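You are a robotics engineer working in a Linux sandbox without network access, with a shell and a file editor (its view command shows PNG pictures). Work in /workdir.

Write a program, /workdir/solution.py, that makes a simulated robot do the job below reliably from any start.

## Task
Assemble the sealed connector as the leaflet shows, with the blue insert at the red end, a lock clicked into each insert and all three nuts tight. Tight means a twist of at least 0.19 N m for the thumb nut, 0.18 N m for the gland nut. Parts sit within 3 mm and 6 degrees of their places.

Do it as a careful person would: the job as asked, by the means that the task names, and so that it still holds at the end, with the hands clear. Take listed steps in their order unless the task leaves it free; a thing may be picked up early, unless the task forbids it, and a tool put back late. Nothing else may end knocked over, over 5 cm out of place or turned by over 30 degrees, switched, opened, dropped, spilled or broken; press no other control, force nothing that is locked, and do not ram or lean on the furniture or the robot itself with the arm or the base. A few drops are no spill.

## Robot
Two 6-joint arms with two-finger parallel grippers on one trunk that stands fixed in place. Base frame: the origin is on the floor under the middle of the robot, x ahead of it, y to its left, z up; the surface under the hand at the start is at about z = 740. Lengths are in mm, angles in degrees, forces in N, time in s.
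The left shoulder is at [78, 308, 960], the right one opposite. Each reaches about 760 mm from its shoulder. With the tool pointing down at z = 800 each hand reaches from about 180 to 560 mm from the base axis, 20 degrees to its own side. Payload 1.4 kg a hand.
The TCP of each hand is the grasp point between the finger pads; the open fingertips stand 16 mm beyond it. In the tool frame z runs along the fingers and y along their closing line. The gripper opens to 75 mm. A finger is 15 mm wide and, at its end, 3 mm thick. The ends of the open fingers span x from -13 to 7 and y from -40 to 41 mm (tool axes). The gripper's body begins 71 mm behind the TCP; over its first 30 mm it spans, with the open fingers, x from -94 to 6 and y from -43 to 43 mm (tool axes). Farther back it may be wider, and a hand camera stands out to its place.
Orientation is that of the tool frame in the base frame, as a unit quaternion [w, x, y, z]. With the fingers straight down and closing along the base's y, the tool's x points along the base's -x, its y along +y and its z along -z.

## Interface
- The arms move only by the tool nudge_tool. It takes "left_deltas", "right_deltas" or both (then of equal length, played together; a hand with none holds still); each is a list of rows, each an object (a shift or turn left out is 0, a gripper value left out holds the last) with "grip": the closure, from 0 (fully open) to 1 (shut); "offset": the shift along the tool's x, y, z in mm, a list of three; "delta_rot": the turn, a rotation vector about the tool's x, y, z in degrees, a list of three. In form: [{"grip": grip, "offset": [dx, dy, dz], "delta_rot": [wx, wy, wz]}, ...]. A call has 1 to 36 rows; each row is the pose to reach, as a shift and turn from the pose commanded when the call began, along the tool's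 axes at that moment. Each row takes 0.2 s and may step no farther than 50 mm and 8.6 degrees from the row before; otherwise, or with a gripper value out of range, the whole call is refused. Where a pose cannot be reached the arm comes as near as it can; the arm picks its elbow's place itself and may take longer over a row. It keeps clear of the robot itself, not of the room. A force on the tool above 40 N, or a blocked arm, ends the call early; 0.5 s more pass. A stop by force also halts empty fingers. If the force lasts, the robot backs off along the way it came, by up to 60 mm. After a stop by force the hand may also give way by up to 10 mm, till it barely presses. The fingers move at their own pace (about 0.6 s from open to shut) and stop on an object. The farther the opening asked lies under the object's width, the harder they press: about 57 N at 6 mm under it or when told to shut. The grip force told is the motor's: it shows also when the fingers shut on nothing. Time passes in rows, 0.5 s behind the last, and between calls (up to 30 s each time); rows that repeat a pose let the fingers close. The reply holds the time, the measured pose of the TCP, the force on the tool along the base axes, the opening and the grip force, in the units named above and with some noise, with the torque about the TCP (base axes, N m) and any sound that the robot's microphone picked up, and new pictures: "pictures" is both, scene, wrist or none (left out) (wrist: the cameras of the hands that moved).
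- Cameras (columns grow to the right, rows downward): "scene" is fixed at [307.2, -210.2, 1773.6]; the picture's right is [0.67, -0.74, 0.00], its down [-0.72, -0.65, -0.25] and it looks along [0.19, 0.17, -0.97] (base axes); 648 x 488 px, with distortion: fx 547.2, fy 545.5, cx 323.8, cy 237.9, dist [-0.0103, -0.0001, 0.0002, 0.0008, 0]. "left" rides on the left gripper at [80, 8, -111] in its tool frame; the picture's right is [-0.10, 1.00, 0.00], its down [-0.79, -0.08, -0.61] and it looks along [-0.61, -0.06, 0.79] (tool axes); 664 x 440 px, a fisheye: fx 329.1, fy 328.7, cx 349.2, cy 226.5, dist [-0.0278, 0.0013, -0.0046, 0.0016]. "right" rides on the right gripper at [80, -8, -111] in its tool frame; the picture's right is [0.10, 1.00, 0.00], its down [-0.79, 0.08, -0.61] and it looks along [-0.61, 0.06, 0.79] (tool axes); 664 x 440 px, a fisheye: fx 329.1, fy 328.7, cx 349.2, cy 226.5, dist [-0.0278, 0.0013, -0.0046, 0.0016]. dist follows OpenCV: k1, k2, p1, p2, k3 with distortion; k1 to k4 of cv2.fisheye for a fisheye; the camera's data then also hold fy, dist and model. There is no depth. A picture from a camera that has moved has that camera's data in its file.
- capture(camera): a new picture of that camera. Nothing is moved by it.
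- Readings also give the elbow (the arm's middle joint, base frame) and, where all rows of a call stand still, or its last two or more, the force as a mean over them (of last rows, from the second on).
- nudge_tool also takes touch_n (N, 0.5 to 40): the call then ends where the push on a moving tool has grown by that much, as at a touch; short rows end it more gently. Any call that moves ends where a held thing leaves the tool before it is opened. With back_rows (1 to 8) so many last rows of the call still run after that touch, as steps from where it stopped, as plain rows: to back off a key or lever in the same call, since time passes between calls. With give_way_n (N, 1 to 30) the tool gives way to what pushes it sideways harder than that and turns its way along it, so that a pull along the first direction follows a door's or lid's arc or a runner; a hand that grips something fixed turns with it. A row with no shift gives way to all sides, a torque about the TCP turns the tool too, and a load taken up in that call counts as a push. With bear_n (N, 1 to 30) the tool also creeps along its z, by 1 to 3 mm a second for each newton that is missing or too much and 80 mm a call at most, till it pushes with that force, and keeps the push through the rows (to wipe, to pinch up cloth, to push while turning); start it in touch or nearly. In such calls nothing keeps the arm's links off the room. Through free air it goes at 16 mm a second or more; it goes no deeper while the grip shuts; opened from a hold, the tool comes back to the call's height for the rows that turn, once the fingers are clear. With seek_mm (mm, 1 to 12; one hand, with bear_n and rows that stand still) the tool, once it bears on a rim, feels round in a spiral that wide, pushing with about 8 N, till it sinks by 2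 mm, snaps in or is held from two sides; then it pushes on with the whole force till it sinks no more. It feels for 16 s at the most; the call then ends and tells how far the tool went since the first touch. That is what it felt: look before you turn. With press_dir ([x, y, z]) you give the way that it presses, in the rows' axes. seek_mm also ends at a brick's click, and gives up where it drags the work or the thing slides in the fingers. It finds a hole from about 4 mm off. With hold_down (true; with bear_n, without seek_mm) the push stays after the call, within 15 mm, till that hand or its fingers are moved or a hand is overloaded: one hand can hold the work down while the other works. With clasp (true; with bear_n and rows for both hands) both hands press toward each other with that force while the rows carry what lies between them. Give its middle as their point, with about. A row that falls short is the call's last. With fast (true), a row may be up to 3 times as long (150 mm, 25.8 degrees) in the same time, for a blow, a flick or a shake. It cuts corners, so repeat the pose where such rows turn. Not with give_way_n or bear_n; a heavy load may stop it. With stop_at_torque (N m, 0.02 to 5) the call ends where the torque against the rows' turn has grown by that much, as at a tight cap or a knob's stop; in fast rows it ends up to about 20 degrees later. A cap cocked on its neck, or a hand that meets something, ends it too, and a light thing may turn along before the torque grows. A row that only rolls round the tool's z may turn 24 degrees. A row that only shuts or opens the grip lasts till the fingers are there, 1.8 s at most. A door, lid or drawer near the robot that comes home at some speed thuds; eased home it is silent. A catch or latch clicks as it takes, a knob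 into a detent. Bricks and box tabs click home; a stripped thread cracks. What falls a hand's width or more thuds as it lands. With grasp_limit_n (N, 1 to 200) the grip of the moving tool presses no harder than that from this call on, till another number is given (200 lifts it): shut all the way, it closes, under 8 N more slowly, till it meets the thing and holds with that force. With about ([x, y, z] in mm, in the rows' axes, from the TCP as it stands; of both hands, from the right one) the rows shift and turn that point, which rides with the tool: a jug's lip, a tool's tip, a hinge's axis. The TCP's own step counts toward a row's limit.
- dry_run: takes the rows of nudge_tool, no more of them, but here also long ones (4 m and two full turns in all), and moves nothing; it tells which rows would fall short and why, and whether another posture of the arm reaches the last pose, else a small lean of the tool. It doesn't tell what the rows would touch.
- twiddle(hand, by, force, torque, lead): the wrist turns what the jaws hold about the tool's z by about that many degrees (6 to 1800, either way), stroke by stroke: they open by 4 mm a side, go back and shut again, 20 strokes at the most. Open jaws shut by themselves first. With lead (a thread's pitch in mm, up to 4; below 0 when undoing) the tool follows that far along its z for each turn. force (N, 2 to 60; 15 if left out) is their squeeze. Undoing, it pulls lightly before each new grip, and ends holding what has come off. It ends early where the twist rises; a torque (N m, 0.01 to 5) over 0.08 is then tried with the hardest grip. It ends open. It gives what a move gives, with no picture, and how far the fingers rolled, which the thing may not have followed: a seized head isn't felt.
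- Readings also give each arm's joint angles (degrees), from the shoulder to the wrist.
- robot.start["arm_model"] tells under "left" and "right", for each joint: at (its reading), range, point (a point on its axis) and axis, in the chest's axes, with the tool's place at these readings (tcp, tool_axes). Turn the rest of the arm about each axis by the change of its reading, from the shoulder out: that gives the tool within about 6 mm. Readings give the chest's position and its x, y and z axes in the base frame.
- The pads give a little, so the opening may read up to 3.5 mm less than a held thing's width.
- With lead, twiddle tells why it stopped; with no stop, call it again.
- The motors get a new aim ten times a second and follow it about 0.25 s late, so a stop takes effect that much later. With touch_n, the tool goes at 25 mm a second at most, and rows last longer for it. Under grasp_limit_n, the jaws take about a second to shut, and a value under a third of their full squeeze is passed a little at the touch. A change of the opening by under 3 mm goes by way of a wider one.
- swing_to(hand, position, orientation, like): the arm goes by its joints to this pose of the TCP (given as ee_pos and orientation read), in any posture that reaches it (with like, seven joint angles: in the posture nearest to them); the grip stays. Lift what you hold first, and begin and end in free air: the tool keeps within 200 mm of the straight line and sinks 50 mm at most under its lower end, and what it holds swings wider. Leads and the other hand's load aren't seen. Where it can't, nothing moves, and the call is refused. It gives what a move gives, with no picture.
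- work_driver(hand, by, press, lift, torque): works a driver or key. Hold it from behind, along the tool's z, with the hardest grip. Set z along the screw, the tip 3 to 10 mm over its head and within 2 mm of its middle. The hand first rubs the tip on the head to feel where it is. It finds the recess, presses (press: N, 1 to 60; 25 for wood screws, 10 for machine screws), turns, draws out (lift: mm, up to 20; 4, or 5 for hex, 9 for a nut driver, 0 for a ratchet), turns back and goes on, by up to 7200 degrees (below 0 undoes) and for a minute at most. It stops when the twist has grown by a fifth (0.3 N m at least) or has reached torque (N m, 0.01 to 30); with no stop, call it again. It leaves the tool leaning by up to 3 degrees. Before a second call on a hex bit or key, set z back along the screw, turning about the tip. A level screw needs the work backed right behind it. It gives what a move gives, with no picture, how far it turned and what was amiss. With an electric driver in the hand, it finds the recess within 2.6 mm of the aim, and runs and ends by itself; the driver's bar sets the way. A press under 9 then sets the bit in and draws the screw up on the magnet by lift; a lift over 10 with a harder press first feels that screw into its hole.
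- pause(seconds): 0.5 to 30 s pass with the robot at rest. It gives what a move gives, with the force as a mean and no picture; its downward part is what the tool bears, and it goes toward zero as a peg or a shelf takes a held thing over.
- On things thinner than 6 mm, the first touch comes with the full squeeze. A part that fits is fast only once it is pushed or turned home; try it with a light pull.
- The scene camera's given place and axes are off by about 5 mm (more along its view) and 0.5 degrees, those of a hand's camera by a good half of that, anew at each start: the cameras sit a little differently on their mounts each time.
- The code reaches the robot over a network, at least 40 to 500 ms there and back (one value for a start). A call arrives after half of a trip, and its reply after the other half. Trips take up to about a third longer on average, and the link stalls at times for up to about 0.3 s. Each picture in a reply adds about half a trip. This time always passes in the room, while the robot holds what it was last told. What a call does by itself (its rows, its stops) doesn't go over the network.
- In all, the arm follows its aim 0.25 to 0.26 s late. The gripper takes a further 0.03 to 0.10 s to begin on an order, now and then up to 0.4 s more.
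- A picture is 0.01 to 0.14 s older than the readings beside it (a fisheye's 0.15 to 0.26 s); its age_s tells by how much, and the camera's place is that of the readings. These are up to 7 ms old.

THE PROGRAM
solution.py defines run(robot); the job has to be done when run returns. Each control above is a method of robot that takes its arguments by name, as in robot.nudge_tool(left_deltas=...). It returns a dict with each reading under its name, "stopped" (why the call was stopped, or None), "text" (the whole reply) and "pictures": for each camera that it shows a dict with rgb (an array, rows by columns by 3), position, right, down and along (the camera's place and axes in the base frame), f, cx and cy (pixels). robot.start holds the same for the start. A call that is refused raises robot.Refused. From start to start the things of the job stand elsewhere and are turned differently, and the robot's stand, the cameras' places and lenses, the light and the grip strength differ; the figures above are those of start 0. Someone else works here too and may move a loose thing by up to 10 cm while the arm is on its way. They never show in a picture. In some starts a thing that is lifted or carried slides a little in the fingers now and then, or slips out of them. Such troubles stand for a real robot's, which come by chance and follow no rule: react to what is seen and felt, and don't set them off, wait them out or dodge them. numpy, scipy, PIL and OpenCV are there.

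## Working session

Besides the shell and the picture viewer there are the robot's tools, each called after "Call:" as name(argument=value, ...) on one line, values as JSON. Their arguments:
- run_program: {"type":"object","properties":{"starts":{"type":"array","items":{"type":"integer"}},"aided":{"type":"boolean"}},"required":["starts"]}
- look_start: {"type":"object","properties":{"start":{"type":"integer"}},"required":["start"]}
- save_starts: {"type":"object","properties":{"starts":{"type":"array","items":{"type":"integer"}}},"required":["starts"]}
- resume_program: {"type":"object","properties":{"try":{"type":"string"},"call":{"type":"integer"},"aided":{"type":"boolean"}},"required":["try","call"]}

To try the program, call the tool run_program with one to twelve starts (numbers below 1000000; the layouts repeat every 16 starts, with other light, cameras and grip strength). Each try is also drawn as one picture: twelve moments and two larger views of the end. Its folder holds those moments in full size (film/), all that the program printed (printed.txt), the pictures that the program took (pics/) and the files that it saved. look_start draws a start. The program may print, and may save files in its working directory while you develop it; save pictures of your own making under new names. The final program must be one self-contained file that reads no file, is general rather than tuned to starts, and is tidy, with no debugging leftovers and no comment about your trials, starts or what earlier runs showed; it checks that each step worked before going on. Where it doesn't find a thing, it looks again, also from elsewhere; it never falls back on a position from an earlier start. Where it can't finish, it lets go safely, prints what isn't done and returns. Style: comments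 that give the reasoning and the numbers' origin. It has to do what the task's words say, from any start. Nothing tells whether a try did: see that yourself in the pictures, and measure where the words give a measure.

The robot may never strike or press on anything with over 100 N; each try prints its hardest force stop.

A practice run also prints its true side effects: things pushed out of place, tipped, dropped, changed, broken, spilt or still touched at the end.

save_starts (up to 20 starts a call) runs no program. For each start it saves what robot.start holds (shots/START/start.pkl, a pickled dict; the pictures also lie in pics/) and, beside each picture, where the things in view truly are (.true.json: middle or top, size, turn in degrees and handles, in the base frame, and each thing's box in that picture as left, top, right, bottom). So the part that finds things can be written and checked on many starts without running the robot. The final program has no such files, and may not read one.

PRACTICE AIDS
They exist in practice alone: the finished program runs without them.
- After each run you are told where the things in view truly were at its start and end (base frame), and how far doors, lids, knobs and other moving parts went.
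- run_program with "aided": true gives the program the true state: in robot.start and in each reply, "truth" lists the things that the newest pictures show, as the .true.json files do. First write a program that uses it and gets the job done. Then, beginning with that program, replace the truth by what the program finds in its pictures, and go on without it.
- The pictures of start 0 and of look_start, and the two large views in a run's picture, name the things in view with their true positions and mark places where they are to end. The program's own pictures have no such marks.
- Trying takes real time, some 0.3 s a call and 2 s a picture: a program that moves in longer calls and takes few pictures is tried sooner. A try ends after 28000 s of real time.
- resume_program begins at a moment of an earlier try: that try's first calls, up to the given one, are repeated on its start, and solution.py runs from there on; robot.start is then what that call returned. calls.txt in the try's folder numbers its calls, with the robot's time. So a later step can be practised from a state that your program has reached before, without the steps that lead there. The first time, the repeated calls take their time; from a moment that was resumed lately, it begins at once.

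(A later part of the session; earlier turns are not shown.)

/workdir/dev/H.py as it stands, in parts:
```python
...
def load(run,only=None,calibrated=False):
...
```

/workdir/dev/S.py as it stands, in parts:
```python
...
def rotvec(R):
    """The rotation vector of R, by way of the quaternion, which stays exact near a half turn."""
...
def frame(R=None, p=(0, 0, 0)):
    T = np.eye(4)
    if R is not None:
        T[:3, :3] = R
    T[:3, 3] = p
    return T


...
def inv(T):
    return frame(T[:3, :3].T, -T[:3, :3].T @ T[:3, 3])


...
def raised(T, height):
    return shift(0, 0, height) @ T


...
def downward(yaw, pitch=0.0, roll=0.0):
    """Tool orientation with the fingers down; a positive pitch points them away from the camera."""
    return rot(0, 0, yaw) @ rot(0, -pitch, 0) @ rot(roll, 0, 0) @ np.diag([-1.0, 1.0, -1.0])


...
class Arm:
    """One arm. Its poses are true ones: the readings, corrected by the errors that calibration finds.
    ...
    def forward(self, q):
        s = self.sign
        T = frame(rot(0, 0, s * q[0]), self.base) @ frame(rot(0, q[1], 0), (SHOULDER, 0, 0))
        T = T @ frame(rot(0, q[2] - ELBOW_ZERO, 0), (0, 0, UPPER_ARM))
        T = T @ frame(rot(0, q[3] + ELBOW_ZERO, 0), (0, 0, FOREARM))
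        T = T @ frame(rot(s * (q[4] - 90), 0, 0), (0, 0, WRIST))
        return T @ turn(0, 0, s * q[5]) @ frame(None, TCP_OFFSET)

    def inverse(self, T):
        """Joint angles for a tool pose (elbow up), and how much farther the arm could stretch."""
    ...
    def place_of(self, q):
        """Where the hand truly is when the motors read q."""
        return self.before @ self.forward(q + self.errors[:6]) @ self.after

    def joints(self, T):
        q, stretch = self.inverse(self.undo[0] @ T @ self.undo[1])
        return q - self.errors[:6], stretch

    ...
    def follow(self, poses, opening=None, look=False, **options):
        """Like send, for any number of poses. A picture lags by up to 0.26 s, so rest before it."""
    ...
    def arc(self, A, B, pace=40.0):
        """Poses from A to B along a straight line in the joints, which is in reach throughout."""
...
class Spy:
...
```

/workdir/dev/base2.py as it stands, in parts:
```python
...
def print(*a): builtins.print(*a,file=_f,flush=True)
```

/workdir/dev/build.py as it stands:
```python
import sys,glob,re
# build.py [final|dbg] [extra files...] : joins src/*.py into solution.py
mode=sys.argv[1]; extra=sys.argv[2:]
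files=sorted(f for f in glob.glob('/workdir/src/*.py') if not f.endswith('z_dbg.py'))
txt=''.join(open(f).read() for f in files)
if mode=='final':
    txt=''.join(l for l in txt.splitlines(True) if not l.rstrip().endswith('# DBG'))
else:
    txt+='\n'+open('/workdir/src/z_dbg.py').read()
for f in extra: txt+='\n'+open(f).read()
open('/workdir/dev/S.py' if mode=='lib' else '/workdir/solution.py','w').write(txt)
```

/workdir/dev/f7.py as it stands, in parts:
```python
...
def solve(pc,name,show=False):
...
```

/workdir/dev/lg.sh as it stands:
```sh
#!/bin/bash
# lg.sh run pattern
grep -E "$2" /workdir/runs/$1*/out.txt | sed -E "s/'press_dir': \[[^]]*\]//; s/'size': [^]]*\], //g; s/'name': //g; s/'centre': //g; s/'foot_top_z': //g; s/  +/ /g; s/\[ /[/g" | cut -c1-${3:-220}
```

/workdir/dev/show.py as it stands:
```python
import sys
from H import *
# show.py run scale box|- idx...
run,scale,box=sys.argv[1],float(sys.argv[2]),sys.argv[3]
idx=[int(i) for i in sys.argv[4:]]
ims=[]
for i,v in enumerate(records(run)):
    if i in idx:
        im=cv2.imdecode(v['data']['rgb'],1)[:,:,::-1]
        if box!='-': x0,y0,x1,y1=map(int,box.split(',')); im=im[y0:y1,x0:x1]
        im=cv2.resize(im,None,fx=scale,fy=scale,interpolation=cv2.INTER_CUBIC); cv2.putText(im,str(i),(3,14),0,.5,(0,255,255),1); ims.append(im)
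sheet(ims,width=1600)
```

Call:
resume_program(try="007_start7", call=22, aided=true)

```text
start 7: the program ran to its end; ended at 343 s after 159 calls; force stops 5, the hardest at 45 N; side effects: none; picture: runs/012_start7/film.png
truly, at the start (base frame, mm): connector shell middle [480.0, -15.0, 780.0], turned -90.0 degrees; blue contact insert middle [559.0, 34.0, 758.0], turned -78.0 degrees; white contact insert middle [531.0, 121.0, 758.0], turned 69.0 degrees; green contact insert middle [554.0, 172.0, 758.0], turned 38.0 degrees; yellow contact insert middle [368.0, 108.0, 758.0], turned -13.0 degrees; gasket middle [294.0, -8.0, 749.0], turned 107.0 degrees; connector hood middle [553.0, -192.0, 768.0], turned -168.0 degrees; insert lock middle [290.0, 124.0, 750.0], turned 140.0 degrees; insert lock middle [440.0, 128.0, 750.0], turned 110.0 degrees; insert lock middle [440.0, 222.0, 757.0], turned 3.0 degrees; insert lock middle [630.0, 175.0, 750.0], turned -122.0 degrees; thumb nut middle [381.0, -155.0, 747.0], turned -85.0 degrees; thumb nut middle [305.0, -144.0, 747.0], turned -140.0 degrees; gland nut middle [291.0, -241.0, 749.0], turned 149.0 degrees; gasket rest middle [353.0, -15.0, 746.0], turned -90.0 degrees; clothes peg middle [350.0, 430.0, 745.0], turned -10.0 degrees
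truly, at the end (base frame, mm): connector shell middle [500.0, -85.0, 780.0], turned -68.0 degrees; blue contact insert middle [486.0, -51.0, 774.0], turned -68.0 degrees; white contact insert middle [498.0, -72.0, 774.0], turned -68.0 degrees; green contact insert middle [515.0, -123.0, 776.0], turned -73.0 degrees; yellow contact insert middle [402.0, -116.0, 749.0], turned -155.0 degrees; gasket middle [294.0, -8.0, 749.0], turned 107.0 degrees; connector hood middle [556.0, -197.0, 768.0], turned -163.0 degrees; insert lock middle [428.0, -37.0, 752.0], turned 133.0 degrees; insert lock middle [435.0, -74.0, 744.0], turned 117.0 degrees; insert lock middle [441.0, -108.0, 744.0], turned -44.0 degrees; insert lock middle [630.0, 175.0, 750.0], turned -122.0 degrees; thumb nut middle [381.0, -155.0, 747.0], turned -85.0 degrees; thumb nut middle [305.0, -144.0, 747.0], turned -140.0 degrees; gland nut middle [291.0, -241.0, 749.0], turned 149.0 degrees; gasket rest middle [353.0, -15.0, 746.0], turned -90.0 degrees; lock rack middle [417.0, 223.0, 748.0], turned -86.0 degrees
```

```bash
cd /workdir && dev/lg.sh 012 "TAKE|ST |TRUTH|PUSH|SAVED|MOVED" 150
```

```text
[22] TAKE blue insert left 4.0 35 30 0
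[31] ST high [-4.4 2.9 22.2] [9.3 14.2 0.1] [-0.9 -0.5 0.2] [445.6 -76.2] 
[32] ST above [-2.6 3.9 1.4] [8.8 15.1 0.1] [-1.5 1.2 0. ] [445.4 -77.1] 
[33] ST above [-3. 1.9 0.1] [9. 13.4 -0.2] [0.2 -0.5 -0.3] [445.3 -77.2] 
[35] ST down [-2.8 4.3 -3. ] [9.2 14.4 0. ] [-0.6 0.1 -0.9] [444.1 -78.5] 
[36] ST slid [-1.7 3. -4.9] [10.2 15.3 0.1] [-0.8 3.2 1. ] [442.5 -80.5] 
[37] ST in [2.6 3.7 0.1] [-1.6 -1.3 0.1] [0. 1.5 6.8] [447.1 -81.7] 
[38] PUSH -14 [11.8 4.9 -2.5 0.5 -2.6] [-0.9 3. 10.9] 
[41] TRUTH {'blue contact insert', [442.0, -62.0, 775.0], 'yaw': -70.0, 'tilt': 39, [751.0, 798.0]} {'connector shell', [457.0, -95.0, 780.0], 'yaw': 
[41] TAKE white insert left 3.4 20 30 0
[50] ST high [-6.2 1.2 30.2] [8.1 13.7 1.9] [-2.5 0.1 10.4] [447.8 -83.2] 
[51] ST above [-8.4 0.1 21. ] [8.2 14.9 0.9] [-9.2 -2.2 29.3] [449.4 -84.5] 
[52] ST above [-5.8 2.9 32.5] [10.3 15.8 3.3] [-3.4 -2.8 14.5] [448.6 -84.5] stops so far: 1, the hardest at 43 N | stopped in row 3 (left hand): the 
[54] ST down [0.7 6.1 6.9] [10.9 15.5 1. ] [-5.5 -0.6 23.3] [447.8 -84.5] stops so far: 1, the hardest at 43 N
[55] ST slid [-0.9 3.3 7.5] [10.1 15.9 1.2] [-5.6 0.1 24.9] [449.1 -85.1] stops so far: 1, the hardest at 43 N
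[56] ST in [1.1 -0.4 -0.3] [-0.9 1.7 1.2] [-3.4 5.2 29.8] [449.1 -84.8] stops so far: 1, the hardest at 43 N
[59] TRUTH {'white contact insert', [446.0, -81.0, 784.0], 'yaw': -74.0, 'tilt': 4, [765.0, 803.0]} {'connector shell', [459.0, -91.0, 780.0], 'yaw': 
[59] TAKE green insert left 3.1 30 30 0
[68] ST high [-0.6 6.2 22.2] [8.4 12.7 0.4] [-0.4 -0.3 -0.2] [450. -83.6] stops so far: 1, the hardest at 43 N
[69] ST above [-1.2 5.1 14.3] [9.7 13.5 -0. ] [-2.8 1.5 9. ] [450.3 -85.4] stops so far: 1, the hardest at 43 N
[70] ST above [-3.1 4.4 12.5] [11.4 13.6 -0.8] [-4.2 -0.2 21.1] [450.1 -87.4] stops so far: 1, the hardest at 43 N
[72] ST down [-3.5 2.3 2.2] [9.6 14.5 0.9] [-6.4 1. 32.9] [449.6 -86.8] stops so far: 1, the hardest at 43 N
[73] ST slid [-0.8 1.5 2.7] [9.3 14.8 0.7] [-7.7 2. 31.1] [449.7 -86.1] stops so far: 1, the hardest at 43 N
[74] ST in [12.1 2.4 2.4] [-0.6 -1.7 0.5] [-6. 7.2 31.5] [450. -88.] stops so far: 1, the hardest at 43 N
[77] TRUTH {'green contact insert', [461.0, -121.0, 784.0], 'yaw': -71.0, 'tilt': 0, [766.0, 802.0]} {'connector shell', [465.0, -97.0, 780.0], 'yaw':
[77] TAKE yellow insert right 2.8 20 30 180
[88] ST high [-26. 15.2 36.6] [10.1 19.6 2. ] [-2.4 0.4 14.6] [451.4 -88. ] stops so far: 2, the hardest at 45 N
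[89] ST above [-33.8 10.5 31.5] [11.1 25.1 1.2] [-10.2 -2.5 39.4] [448.7 -82.4] stops so far: 3, the hardest at 45 N | stopped in row 8 (right hand): 
[90] ST above [-3.6 1.3 6.8] [8.2 14.4 -0.4] [-4.4 -3.3 14.8] [449. -82.1] stops so far: 3, the hardest at 45 N
[92] ST down [-4.2 14.8 5.3] [11.6 16.5 1.6] [-6.7 -5. 22.2] [448.6 -78.5] stops so far: 3, the hardest at 45 N
[93] ST slid [-5.5 21.2 4.3] [14.7 16.8 3.1] [-4.9 -2.2 20.4] [448.7 -77. ] stops so far: 3, the hardest at 45 N
[94] ST in [-5.7 19.9 12.8] [6.7 1.7 -0.1] [-3.7 -2.6 16.9] [448.9 -73.6] stops so far: 4, the hardest at 45 N | stopped in row 6 (right hand): the fo
[97] TRUTH {'yellow contact insert', [402.0, -116.0, 749.0], 'yaw': -155.0, 'tilt': 90, [740.0, 759.0]} {'connector shell', [491.0, -87.0, 780.0], 'ya
[97] SAVED ins
[97] TAKE lock right 2.1 5 24 180
[104] ST high [0. 2.1 18.6] [14.7 -18.6 2.1] [-0.7 0.1 0.5] [448.9 -73.6] stops so far: 5, the hardest at 45 N
[105] ST above [3.6 1.7 -1.4] [14.5 -18.3 2.4] [-1. -0.8 0.4] [448.4 -73.5] stops so far: 5, the hardest at 45 N
[106] ST above [3.1 1.3 2.7] [15.2 -17.2 1.5] [-1. -1.3 0.1] [448.2 -72.2] stops so far: 5, the hardest at 45 N
[108] ST down [3.5 1. -4.7] [13.9 -18.1 0.5] [-0.7 -1.2 -0.1] [448.6 -72.4] stops so far: 5, the hardest at 45 N
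[109] ST slid [-0.3 -3.6 -7.8] [14.3 -18.6 0.6] [0. -0.2 0.6] [448.5 -71.4] stops so far: 5, the hardest at 45 N
[110] ST in [-0. -2.8 -11.6] [0.2 -1.5 -0.3] [-2.1 0.6 0.3] [448. -71.4] stops so far: 5, the hardest at 45 N
[111] PUSH -14 [0.9 -3.1 -13.4 -0.3 -0.3] [-1.6 0.1 -0.1] stops so far: 5, the hardest at 45 N
[112] PUSH -17 [1.3 -2.3 -16.2 -0.4 -0.2] [-0.1 0.4 0.6] stops so far: 5, the hardest at 45 N
[113] PUSH -20 [1.4 -2.6 -17.5 -0.4 -0.2] [-2. -1. 6.5] stops so far: 5, the hardest at 45 N
[114] PUSH -23 [1.8 -2.7 -17.9 -0.6 -0.3] [-2.8 0.2 8.1] stops so far: 5, the hardest at 45 N
[115] PUSH -26 [1.4 -2.8 -18.5 -0.6 -0.3] [-3. -1.8 11.3] stops so far: 5, the hardest at 45 N
[116] PUSH -29 [1.8 -3.1 -19.2 -0.5 -0.4] [-1.9 -0.7 17. ] stops so far: 5, the hardest at 45 N
[117] PUSH -32 [1.7 -3.4 -19.9 -0.6 -0.5] [-3.6 -0.5 20.4] stops so far: 5, the hardest at 45 N
[118] PUSH -35 [2.1 -3.4 -20.6 -0.4 -0.7] [-2.8 -1.5 24.8] stops so far: 5, the hardest at 45 N
[121] TRUTH {'insert lock', [440.0, 128.0, 750.0], 'yaw': 110.0, 'tilt': 0, [740.0, 760.0]} {'connector shell', [498.0, -86.0, 780.0], 'yaw': -67.0, '
[121] TAKE lock left 2.5 25 24 180
[130] ST high [-3.2 3.1 20.5] [14. 17.1 -0. ] [0. 0.1 -0.6] [448.1 -70.6] stops so far: 5, the hardest at 45 N
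[131] ST above [-1.8 2.5 1.8] [14.5 17.2 -1.7] [-0.9 1.2 -0.1] [448.6 -69.8] stops so far: 5, the hardest at 45 N
[132] ST above [-1.8 3.4 -1. ] [13.7 17.8 -1.1] [-1.6 2.2 0.1] [448.4 -68.3] stops so far: 5, the hardest at 45 N
[134] ST down [-0.9 2.9 -5. ] [13. 17.6 -0.3] [0.6 0.6 0.3] [447.8 -67.5] stops so far: 5, the hardest at 45 N
[135] ST slid [4.1 -3. -7.3] [14. 18.4 -1.6] [-1. 1.6 -0.3] [448.2 -67.1] stops so far: 5, the hardest at 45 N
[136] ST in [-0. 0.4 -11.2] [-1.4 0.2 2. ] [1.1 -0.4 0.2] [447.6 -66.7] stops so far: 5, the hardest at 45 N
[137] PUSH -14 [-0.7 0.3 -15.5 -0.1 0.1] [0. -0.1 0.1] stops so far: 5, the hardest at 45 N
[138] PUSH -17 [0.2 0.1 -17.1 0. 0. ] [0.3 -0.7 0.5] stops so far: 5, the hardest at 45 N
[139] PUSH -20 [0.4 -0.1 -20. 0. 0. ] [0.2 0.8 0.2] stops so far: 5, the hardest at 45 N
[140] PUSH -23 [0.5 -0.7 -23.1 -0. 0.1] [-1.3 -0.3 0.8] stops so far: 5, the hardest at 45 N
[141] PUSH -26 [-0.5 -0.8 -26.4 -0. 0.1] [-0.1 -1.5 -0.3] stops so far: 5, the hardest at 45 N
[142] PUSH -29 [0. -0.3 -28.4 -0. 0.1] [-0.4 0. 0.9] stops so far: 5, the hardest at 45 N
[143] PUSH -32 [-0.1 -0.4 -29.3 0. 0.2] [-2.4 1.7 5.9] stops so far: 5, the hardest at 45 N
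[144] PUSH -35 [-0.1 -0.3 -30.1 0. 0.2] [-2. 1.8 9.5] stops so far: 5, the hardest at 45 N
[145] PUSH -38 [-0.8 -0.1 -31. -0.1 0.1] [-3. 2.1 12.9] stops so far: 5, the hardest at 45 N
[146] PUSH -41 [-0.7 -0.3 -31.8 -0.1 0.1] [-4.6 2.8 16.6] stops so far: 5, the hardest at 45 N
[147] PUSH -44 [-0.7 -0.2 -32.4 -0.1 0.1] [-4.7 3.6 21. ] stops so far: 5, the hardest at 45 N
[148] PUSH -47 [-0.6 -0.3 -33.2 -0.1 0.1] [-6.2 4.5 24.4] stops so far: 5, the hardest at 45 N
[151] TRUTH {'insert lock', [440.0, 222.0, 757.0], 'yaw': 3.0, 'tilt': 0, [747.0, 767.0]} {'connector shell', [499.0, -87.0, 780.0], 'yaw': -67.0, 'ti
[151] TAKE lock left 2.9 30 24 0
[159] ST high [-2.7 1.7 21.2] [-14.5 -14.6 0. ] [0. -0.2 -0.1] [447.2 -66.4] stops so far: 5, the hardest at 45 N
[160] ST above [1.2 -3.1 1.2] [-14. -16.2 -0.7] [0.9 -0.5 0. ] [447.6 -67.5] stops so far: 5, the hardest at 45 N
[161] ST above [3.2 -5.2 0.6] [-14.7 -17.5 -1.3] [0.9 -0.7 -0.2] [449.1 -65.9] stops so far: 5, the hardest at 45 N
[163] ST down [4.3 -1.7 -3.2] [-13.7 -18.1 -0.4] [-1.8 0.5 1.7] [449.4 -65. ] stops so far: 5, the hardest at 45 N
[164] ST slid [1.2 2.3 -2.9] [-13.6 -19.3 -0.5] [-1.3 -0.7 0.8] [449.8 -65.4] stops so far: 5, the hardest at 45 N
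[165] ST in [-0.5 1.2 -6.8] [-0.7 -1.6 -0. ] [-0.9 0.1 -0.1] [451. -66.4] stops so far: 5, the hardest at 45 N
[166] PUSH -14 [0.1 1.3 -11.5 0. -0.6] [-0.3 -0.4 1.2] stops so far: 5, the hardest at 45 N
[167] PUSH -17 [-0. 1.3 -14.5 -0. -0.5] [-0.4 0.7 -0.5] stops so far: 5, the hardest at 45 N
[168] PUSH -20 [-0.1 0.7 -17.1 -0. -0.5] [0.2 0.6 0.4] stops so far: 5, the hardest at 45 N
[169] PUSH -23 [0.3 0.9 -20.7 -0.1 -0.5] [-1.4 1.3 0.4] stops so far: 5, the hardest at 45 N
[170] PUSH -26 [0.6 1.2 -23.2 0. -0.6] [-0.1 -0.9 0.1] stops so far: 5, the hardest at 45 N
[171] PUSH -29 [0.9 0.2 -25.7 0.1 -0.6] [-0.5 0.3 -0.8] stops so far: 5, the hardest at 45 N
[172] PUSH -32 [0.5 0.5 -26.9 -0. -0.5] [-1.1 2.4 3.8] stops so far: 5, the hardest at 45 N
[173] PUSH -35 [0.4 1.1 -27.7 0. -0.6] [-1.7 2.5 7.2] stops so far: 5, the hardest at 45 N
[174] PUSH -38 [0.5 1.3 -28.2 -0. -0.7] [-1.6 2. 10.9] stops so far: 5, the hardest at 45 N
[175] PUSH -41 [1.3 1.7 -29.1 -0.2 -0.9] [-3.5 4.4 13.9] stops so far: 5, the hardest at 45 N
[176] PUSH -44 [2.2 1.7 -29.8 -0.2 -1.1] [-5.1 5. 16.3] stops so far: 5, the hardest at 45 N
[177] PUSH -47 [3.1 1.9 -30.5 -0.2 -1.5] [-4.9 4.6 20.1] stops so far: 5, the hardest at 45 N
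[178] PUSH -50 [4.3 2.1 -31.3 -0.4 -1.9] [-6.7 6.5 23.4] stops so far: 5, the hardest at 45 N
[181] TRUTH {'insert lock', [630.0, 175.0, 750.0], 'yaw': -122.0, 'tilt': 0, [740.0, 760.0]} {'connector shell', [500.0, -85.0, 780.0], 'yaw': -68.0, 
[181] TAKE lock left inf -45 24 0
[181] ST fail no grip
[181] SAVED locks
```

```bash
cd /workdir/dev && ./lg.sh 012 "^\[3[1-7]\] (l|inh|shell|view)" 140; python3 show.py 012_start7 1.7 230,20,460,340 4 5 6 7
```

```text
[31] l 14 at [430.1 -45. 834.7] err [-0.1 1. 4.6 -0. -0.2 0.2] F [-0.9 -0.5 0.2] w 29.2 
[31] view 2
[31] inhand 0.82 109 shift [-0.21 -0.05 0.58] [-0.1 0.5 0.1] y 0.16 [0.4 0.17 0.55 0.69 0.54 0.63]
[31] shell 0.77 357 [445.6 -76.2 741.9 0.2 0.6 -69.8] [0.09 0.15 0.26 0.16 0.13 0.08]
[32] l 5 at [431.4 -46.6 814. ] err [1. 0. -0.9 -0.1 0.1 0.1] F [-1.5 1.2 0. ] w 29.2 
[32] view 3
[32] inhand 0.77 109 shift [0.14 -0.03 -0.17] [0. 0.1 -0. ] y 0.13 [0.44 0.17 0.61 0.7 0.58 0.64]
[32] shell 0.77 390 [445.4 -77.1 742.7 -0.4 -0.3 -69.8] [0.08 0.15 0.19 0.1 0.11 0.07]
[33] l 3 at [428.8 -45.5 813. ] err [-1. 1. -2.1 0.2 0.2 -0.2] F [0.2 -0.5 -0.3] w 29.2 
[33] view 4
[33] inhand 0.82 109 shift [-0.65 0.01 0.58] [-0.1 -0.9 0. ] y 0.14 [0.43 0.16 0.58 0.69 0.59 0.63]
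[33] shell 0.79 381 [445.3 -77.2 742.9 -0.4 -0.4 -69.9] [0.08 0.15 0.18 0.1 0.11 0.06]
[34] l 1 at [430.3 -47.9 816.1] err [0.8 -1.8 1.7 0.1 -0.3 -0.3] F [-0.7 0.6 -0.1] w 29.2 
[35] l 5 at [430.3 -47.4 809. ] err [0.7 -1.2 2.1 0.1 -0.2 -0.2] F [-0.6 0.1 -0.9] w 29.2 
[35] view 5
[35] inhand 0.73 109 shift [0.57 -0.05 -0.63] [0.1 0.4 -0. ] y 0.09 [0.44 0.17 0.61 0.69 0.59 0.64]
[35] shell 0.81 386 [444.1 -78.5 742.3 -0.4 -0.3 -70.1] [0.08 0.15 0.18 0.09 0.11 0.06]
[36] l 5 at [427.3 -51.1 808.1] err [1.7 2.9 2.7 1. -0.7 -0. ] F [-0.8 3.2 1. ] w 29.2 
[36] view 6
[36] inhand 0.79 109 shift [0.22 0. -0.08] [-0.1 0.5 0. ] y 0.14 [0.41 0.16 0.56 0.68 0.58 0.63]
[36] shell 0.8 379 [442.5 -80.5 742.6 -0.6 -0.3 -70.1] [0.08 0.14 0.17 0.09 0.11 0.06]
[37] l 9 at [434.7 -45. 805.4] err [6.4 -4.4 8.2 -0.9 -1.8 0.1] F [0. 1.5 6.8] w 29.2 
[37] view 7
[37] inhand 0.68 113 shift [1.31 0.43 -1.71] [-0.5 0.2 0.1] y 0.57 [0.36 0.18 0.53 0.69 0.55 0.61]
[37] shell 0.33 325 [447.1 -81.7 740.8 2.4 -2.3 -69.9] [0.11 0.24 0.2 0.18 0.15 0.09]
```

View /tmp/a.png

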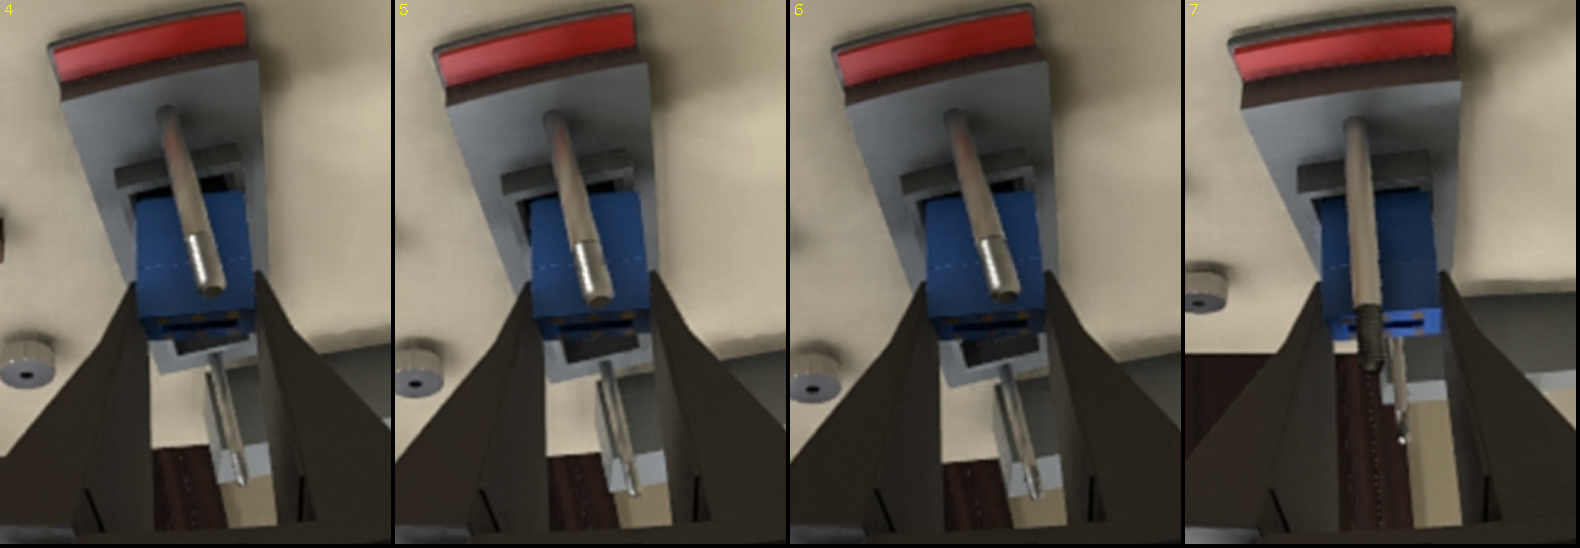

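```bash
cd /workdir/dev && python3 - <<'E'
import re,numpy as np
np.set_printoptions(suppress=True,linewidth=200)
rows=[];last=None
for l in open('../runs/010_start7/out.txt'):
    m=re.match(r'\[(\d+)\] r \d+ at \[([^]]*)\].* F \[([^]]*)\]',l)
    if m: last=np.array(m[2].split(),float);F=np.array(m[3].split(),float)
    m=re.match(r'\[(\d+)\] shell (\S+) \d+ \[([^]]*)\]',l)
    if m and 44<int(m[1])<124: rows.append(np.r_[int(m[1]),last,F,np.array(m[3].split(),float)])
R=np.array(rows); print(R[::2][:,[0,1,2,3,6,7,8,9,10,11,12]]); print((R[1::2]-R[::2]).mean(0).round(2))
E
```

```text
[[  47.   458.9 -112.   809.     0.1  445.   -76.8  740.7   -0.2    0.6  -70. ]
 [  52.   459.3 -113.7  808.5   -0.1  445.   -77.1  740.4   -0.2    0.7  -70.1]
 [  57.   458.8 -112.3  807.7    0.8  444.5  -76.3  740.7   -0.     0.8  -70. ]
 [  62.   458.8 -112.   807.8    3.1  444.1  -75.5  740.7    0.1    0.7  -69.8]
 [  67.   456.7 -112.8  807.7    0.6  444.2  -75.5  740.4   -0.1    0.7  -69.8]
 [  72.   458.4 -114.1  807.6    0.4  444.6  -76.3  740.4   -0.4    1.   -69.9]
 [  77.   457.9 -109.9  809.5   -0.2  444.2  -75.5  740.6    0.     0.6  -69.8]
 [  82.   460.  -110.9  807.9    0.1  444.8  -76.4  740.7   -0.1    0.7  -70.1]
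 [  87.   455.9 -112.7  807.7    1.3  445.1  -77.   740.4   -0.4    0.6  -69.9]
 [  92.   459.1 -112.6  807.8    0.3  443.9  -75.6  740.7   -0.5    0.9  -69.8]
 [  97.   456.9 -111.5  807.9   -0.   444.5  -75.4  740.7   -0.1    0.7  -69.8]
 [ 102.   457.7 -112.8  807.7    0.9  444.3  -75.5  740.6   -0.2    0.7  -69.8]
 [ 107.   457.4 -110.4  807.5    2.7  444.5  -75.8  740.3    0.     0.7  -69.8]
 [ 112.   459.2 -110.8  807.9    0.1  444.1  -75.6  740.8   -0.3    0.5  -69.9]
 [ 117.   457.3 -111.4  809.     0.1  444.2  -75.1  740.2   -0.2    0.6  -69.8]
 [ 122.   458.4 -111.7  808.5   -0.1  444.6  -76.1  740.7   -0.1    0.5  -70. ]]
[ 1.   -0.15  0.29 -1.5   0.89 -0.43  8.4  -0.32  0.09 -0.96 -0.02  0.    0.05]
```

```bash
cd /workdir && cat > dev/x6.py <<'E'
def run(robot):
    robot=Spy(robot); a=Arm(robot,'right'); rec=[]
    def note(tag):
        r=a.reply; rec.append(dict(tag=tag,aim=a.aim,reading=a.reading,force=a.force,torque=r['right_ft_torque'],q=r['right_joint angles'],stopped=r['stopped'],keys=list(r)))
    for P in (frame(downward(10),(400,-250,790)),frame(downward(20,30),(460,-165,790))):
        a.follow(a.arc(a.pose,raised(P,80))+a.arc(raised(P,80),P)+[P]*2,opening=0); note('free0')
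        q0=a.joints(P)[0]
        for j in range(6):
            for d in (1,.5,0,-.5,-1,-.5,0):
                a.follow([a.place_of(q0+np.eye(6)[j]*d*(1 if j<3 else 2))]*3); note(f'free{j}')
        a.follow([raised(P,-z) for z in range(2,70,2)],touch_n=5); note('touch')
        T=raised(a.pose,-8); a.follow([T]*3); note('press'); q0=a.joints(T)[0]
        for j in range(6):
            for d in (1,0,-1,0):
                a.follow([a.place_of(q0+np.eye(6)[j]*d*(.6 if j<3 else 1.5))]*4); note(f'hard{j}')
        a.follow(a.arc(T,raised(P,60),10))
    pickle.dump(rec,open('stiff.pkl','wb'))
E
python3 dev/build.py dbg dev/x6.py
```

```text
(no output)
```

Call:
run_program(starts=[7])

```text
start 7: the program ran to its end; ended at 222 s after 142 calls; force stops 0; side effects: none; picture: runs/013_start7/film.png
truly, at the start (base frame, mm): connector shell middle [480.0, -15.0, 780.0], turned -90.0 degrees; blue contact insert middle [559.0, 34.0, 758.0], turned -78.0 degrees; white contact insert middle [531.0, 121.0, 758.0], turned 69.0 degrees; green contact insert middle [554.0, 172.0, 758.0], turned 38.0 degrees; yellow contact insert middle [368.0, 108.0, 758.0], turned -13.0 degrees; gasket middle [294.0, -8.0, 749.0], turned 107.0 degrees; connector hood middle [553.0, -192.0, 768.0], turned -168.0 degrees; insert lock middle [290.0, 124.0, 750.0], turned 140.0 degrees; insert lock middle [440.0, 128.0, 750.0], turned 110.0 degrees; insert lock middle [440.0, 222.0, 757.0], turned 3.0 degrees; insert lock middle [630.0, 175.0, 750.0], turned -122.0 degrees; thumb nut middle [381.0, -155.0, 747.0], turned -85.0 degrees; thumb nut middle [305.0, -144.0, 747.0], turned -140.0 degrees; gland nut middle [291.0, -241.0, 749.0], turned 149.0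 degrees; gasket rest middle [353.0, -15.0, 746.0], turned -90.0 degrees; clothes peg middle [350.0, 430.0, 745.0], turned -10.0 degrees
truly, at the end (base frame, mm): connector shell middle [480.0, -15.0, 780.0], turned -90.0 degrees; blue contact insert middle [559.0, 34.0, 758.0], turned -78.0 degrees; white contact insert middle [531.0, 121.0, 758.0], turned 69.0 degrees; green contact insert middle [554.0, 172.0, 758.0], turned 38.0 degrees; yellow contact insert middle [368.0, 108.0, 758.0], turned -13.0 degrees; gasket middle [294.0, -8.0, 749.0], turned 107.0 degrees; connector hood middle [553.0, -192.0, 768.0], turned -168.0 degrees; insert lock middle [290.0, 124.0, 750.0], turned 140.0 degrees; insert lock middle [440.0, 128.0, 750.0], turned 110.0 degrees; insert lock middle [440.0, 222.0, 757.0], turned 3.0 degrees; insert lock middle [630.0, 175.0, 750.0], turned -122.0 degrees; thumb nut middle [381.0, -155.0, 747.0], turned -85.0 degrees; thumb nut middle [305.0, -144.0, 747.0], turned -140.0 degrees; gland nut middle [291.0, -241.0, 749.0], turned 149.0 degrees; gasket rest middle [353.0, -15.0, 746.0], turned -90.0 degrees; clothes peg middle [350.0, 430.0, 745.0], turned -10.0 degrees
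```

```bash
cd /workdir/dev && cat > k5.py <<'E'
from H import *
robot,arms,_=load('007_start7',only=[]); a=arms['right']
R=pickle.load(open(sys.argv[1],'rb')); print(R[1]['keys'])
def jac(q):
    T=a.forward(q); return np.array([np.r_[(a.forward(q+e*1e-3)[:3,3]-T[:3,3]),rotvec(a.forward(q+e*1e-3)@inv(T))]*1e3 for e in np.eye(6)]).T
for r in R:
    q=a.inverse(r['reading'])[0]; J=jac(q); r['gap']=a.inverse(r['aim'])[0]-q
    r['tau']=-(J[:3].T@r['force']/1000*57.296+J[3:].T@np.array(r['torque'])); r['q']=q
for h in (R[:len(R)//2],R[len(R)//2:]):
  for j in range(6):
    F=[r for r in h if r['tag']==f'free{j}']; print(j,'gap',np.array([r['gap'][j] for r in F]).round(2),'tau',np.array([r['tau'][j] for r in F]).round(2))
  Hd=[r for r in h if r['tag'][:4] in('hard','pres')]
  for j in range(6):
    g=np.array([r['gap'][j] for r in Hd]);t=np.array([r['tau'][j] for r in Hd]);k=np.polyfit(g,t,1);print(' K',j,(k[0]*57.3).round(1),'Nm/rad; off',k[1].round(2),'res',(t-np.polyval(k,g)).std().round(3),'range',np.ptp(g).round(2))
E
python3 k5.py ../runs/013_start7/stiff.pkl
```

```text
['stopped', 'text', 'time_s', 'left_ee_pos', 'left_orientation', 'left_wrist_force', 'left_mean force', 'left_ft_torque', 'left_grip_width', 'left_gripper_force', 'left_joint angles', 'left_elbow', 'right_ee_pos', 'right_orientation', 'right_wrist_force', 'right_mean force', 'right_ft_torque', 'right_grip_width', 'right_gripper_force', 'right_joint angles', 'right_elbow', "right joints allow a turn about the tool's z of", 'chest position', 'chest axes', 'pictures']
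0 gap [-0.04  0.2  -0.04 -0.01 -0.05 -0.    0.12  0.05] tau [-0.07  0.1   0.02 -0.06 -0.05 -0.02  0.11  0.01]
1 gap [ 0.25 -0.11 -0.07 -0.12 -0.28  0.22  0.49] tau [ 0.13 -0.04 -0.1  -0.15 -0.11  0.11  0.16]
2 gap [ 0.25 -0.31 -0.22  0.13 -0.12  0.3   0.07] tau [ 0.02 -0.02 -0.16 -0.21 -0.18 -0.03  0.14]
3 gap [ 0.04 -0.28 -0.35 -0.46 -0.17  0.16  0.35] tau [ 0.15  0.06  0.03 -0.11  0.26 -0.21  0.1 ]
4 gap [ 0.16 -0.15 -0.34 -0.31 -0.05  0.27  0.34] tau [ 0.03  0.01 -0.07 -0.03 -0.01  0.03  0.07]
5 gap [ 0.12  0.   -0.34 -0.18 -0.33  0.15  0.2 ] tau [ 0.01  0.05 -0.01 -0.01 -0.03 -0.03  0.06]
 K 0 41.5 Nm/rad; off 0.02 res 0.177 range 0.37
 K 1 267.7 Nm/rad; off 2.77 res 0.512 range 0.79
 K 2 -39.8 Nm/rad; off 3.49 res 0.579 range 0.62
 K 3 14.2 Nm/rad; off -0.1 res 0.159 range 2.5
 K 4 9.2 Nm/rad; off -0.03 res 0.07 range 2.44
 K 5 2.9 Nm/rad; off 0.01 res 0.022 range 1.36
0 gap [ 0.1   0.23  0.09  0.04  0.04 -0.08  0.02  0.08] tau [ 0.06  0.24 -0.09 -0.02  0.03  0.04  0.17  0.05]
1 gap [ 0.1  -0.4  -0.35 -0.09 -0.31 -0.18  0.02] tau [ 0.11 -0.21 -0.12  0.08 -0.11  0.21 -0.  ]
2 gap [ 0.01 -0.24  0.01  0.19  0.04  0.33  0.26] tau [ 0.15  0.13 -0.11 -0.25 -0.23 -0.1  -0.04]
3 gap [ 0.33 -0.39 -0.6  -0.2  -0.01  0.23  0.47] tau [-0.08  0.05 -0.17 -0.14  0.1  -0.13  0.2 ]
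4 gap [ 0.2  -0.05 -0.09 -0.15 -0.31  0.34  0.38] tau [ 0.   -0.    0.02  0.02 -0.03  0.02  0.04]
5 gap [ 0.1  -0.33 -0.23 -0.16 -0.38  0.06  0.17] tau [ 0.04  0.   -0.03 -0.    0.02  0.03  0.01]
 K 0 10.9 Nm/rad; off 0.18 res 0.186 range 0.32
 K 1 209.1 Nm/rad; off 3.42 res 0.725 range 0.79
 K 2 -21.3 Nm/rad; off 1.39 res 0.363 range 0.68
 K 3 13.6 Nm/rad; off -0.26 res 0.115 range 3.12
 K 4 6.4 Nm/rad; off -0.06 res 0.067 range 2.18
 K 5 4.4 Nm/rad; off 0.01 res 0.037 range 1.4
```

```bash
cd /workdir/dev && cat > k6.py <<'E'
from H import *
robot,arms,_=load('007_start7',only=[])
def jac(a,q):
    T=a.forward(q); return np.array([np.r_[(a.forward(q+e*1e-3)[:3,3]-T[:3,3]),rotvec(a.forward(q+e*1e-3)@inv(T))]*1e3 for e in np.eye(6)]).T
R=pickle.load(open('../runs/013_start7/stiff.pkl','rb')); groups=[]
for h in (R[:len(R)//2],R[len(R)//2:]): groups.append([dict(r,side='right') for r in h if r['tag']!='touch'])
R=pickle.load(open('../runs/009_start7/stiff.pkl','rb'))
for i in range(5): groups.append(R[9*i:9*i+(5 if i in(1,2) else 4 if i==3 else 9)])
for g in groups:
  for r in g:
    a=arms[r['side']]; q=a.inverse(r['reading'])[0]; r['J']=jac(a,q); r['gap']=a.inverse(r['aim'])[0]-q; r['w']=np.r_[r['force'],r['torque']]
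def res(x,raw=False):
    out=[]
    for g in groups:
        E=[]
        for r in g:
            J=r['J']*np.array([1e-3*57.296]*3+[1]*3)[:,None]; w=-np.linalg.solve(J.T,x*np.radians(r['gap'])); E.append(w-r['w'])
        E=np.array(E); out.append(E-E.mean(0))
    out=np.vstack(out); return out if raw else (out/[1,1,1,.15,.15,.05]).ravel()
s=least_squares(res,np.array([80,200,200,15,10,5.]),loss='soft_l1'); print(s.x.round(1),res(s.x,True).std(0).round(2))
for g in groups[:2]:
    for r in g[43:56]: print(r['tag'],r['gap'].round(2),(r['reading'][:3,3]-r['aim'][:3,3]).round(1),r['w'])
E
python3 k6.py; grep -m1 "joints allow" -r ../runs/013_start7/*.txt | head -1; python3 -c "
import pickle;s=pickle.load(open('../runs/013_start7/start.pkl','rb'));print(s['right_orientation'],s['right_ee_pos'])"
```

```text
[ 16.7 224.7 -34.2  57.1   1.3   2.8] [3.06 1.   3.25 0.19 0.63 0.03]
press [-0.01  0.78  0.34 -1.35 -0.1  -0.01] [-0.4 -0.3  6.3] [-0.03  0.42 17.05 -0.02  0.01  0.03]
hard0 [ 0.12  0.62  0.7  -1.81 -0.43 -0.03] [-0.1 -2.   6.7] [ 0.64 -1.15 15.87 -0.04  0.04 -0.02]
hard0 [-0.05  0.74  0.51 -1.6  -0.21 -0.05] [-0.4 -0.3  6.7] [ 2.01  0.53 17.15 -0.04  0.05  0.03]
hard0 [-0.25  0.71  0.48 -1.52  0.25 -0.12] [-0.7  2.3  6.4] [ 2.4   1.62 18.98  0.    0.06  0.03]
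hard0 [-0.03  0.5   0.82 -1.88  0.15 -0.15] [-0.4  0.7  6.4] [ 0.52 -0.21 18.35 -0.03  0.06 -0.03]
hard1 [ 0.1   1.03  0.64 -1.97  0.29 -0.13] [0.  0.3 9. ] [ 1.87  0.41 24.32 -0.04  0.03 -0.01]
hard1 [-0.05  0.64  0.65 -1.73  0.14 -0.17] [-0.5  0.8  6.6] [ 1.96 -0.01 18.23 -0.01  0.07 -0.01]
hard1 [ 0.05  0.24  0.5  -1.55  0.13 -0.18] [-2.2 -0.1  3.8] [ 1.5   0.09 10.94 -0.06  0.07  0.01]
hard1 [-0.04  0.75  0.5  -1.58  0.14 -0.16] [-0.5  0.7  6.7] [ 1.41  0.18 15.99  0.01  0.05 -0.01]
hard2 [-0.04  0.84  0.8  -1.26  0.01 -0.16] [3.3 0.9 7.7] [ 1.57  0.5  19.69 -0.01  0.03 -0.01]
hard2 [-0.01  0.61  0.66 -1.73  0.14 -0.12] [-0.4  0.5  6.5] [ 0.24  0.2  17.07 -0.02  0.02 -0.01]
hard2 [ 0.05  0.38  0.55 -2.21  0.04 -0.18] [-4.  -0.6  5.3] [-0.66 -0.38 12.6  -0.01  0.03  0.02]
hard2 [ 0.05  0.53  0.83 -1.93  0.04 -0.18] [-0.3 -0.1  6.6] [ 1.7   0.42 16.13 -0.03  0.05  0.02]
press [-0.03  1.1   0.04 -1.24  0.   -0.03] [-0.7  0.   6.1] [-10.21  -3.84  23.44  -0.03   0.07   0.02]
hard0 [ 0.21  1.18 -0.37 -0.63 -0.46  0.1 ] [ 0.1 -3.1  5.8] [-9.21 -4.73 25.47 -0.04  0.1  -0.01]
hard0 [ 0.    1.18 -0.34 -0.63 -0.38  0.01] [-0.3 -1.3  5.9] [-10.5   -3.53  24.02  -0.01   0.03  -0.02]
hard0 [ 0.02  1.04  0.15 -1.34  0.77 -0.07] [-1.1  1.9  6.1] [-10.3   -2.56  21.99  -0.01   0.05  -0.05]
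hard0 [ 0.23  1.14  0.09 -1.34  0.78 -0.09] [-0.7  0.4  6.5] [-7.8  -3.48 20.71  0.02  0.02 -0.01]
hard1 [ 0.27  1.49  0.25 -1.54  0.57 -0.14] [1.3 0.2 9.4] [-12.78  -4.6   30.01  -0.02   0.06   0.  ]
hard1 [ 0.21  1.05  0.01 -1.08  0.64 -0.07] [-0.5  0.2  5.9] [-9.9  -3.74 24.48 -0.02  0.05 -0.04]
hard1 [ 0.22  0.7  -0.22 -0.85  0.59 -0.15] [-2.4 -0.6  2.8] [-5.86 -2.28 14.48 -0.04  0.07 -0.02]
hard1 [ 0.21  1.15 -0.16 -0.87  0.6  -0.17] [-0.5  0.2  6.2] [-9.7  -3.63 22.58 -0.01  0.04 -0.03]
hard2 [ 0.22  1.35 -0.39  0.21  0.65 -0.17] [2.7 1.3 8.1] [-8.68 -3.58 25.6  -0.02  0.06  0.01]
hard2 [ 0.13  1.19 -0.24 -0.87  0.44 -0.22] [-1.   0.2  6.1] [-9.09 -3.67 21.77  0.01  0.06  0.04]
hard2 [ 0.13  0.91  0.01 -2.03  0.55 -0.14] [-4.7 -0.8  3.6] [-9.14 -4.13 21.03  0.    0.11  0.01]
hard2 [ 0.12  1.02  0.28 -1.59  0.37 -0.23] [-0.7  0.2  6.1] [-10.81  -3.61  25.17   0.     0.05  -0.01]
[0.001, -0.001, 1.0, -0.001] [319.2, -98.7, 976.4]
```

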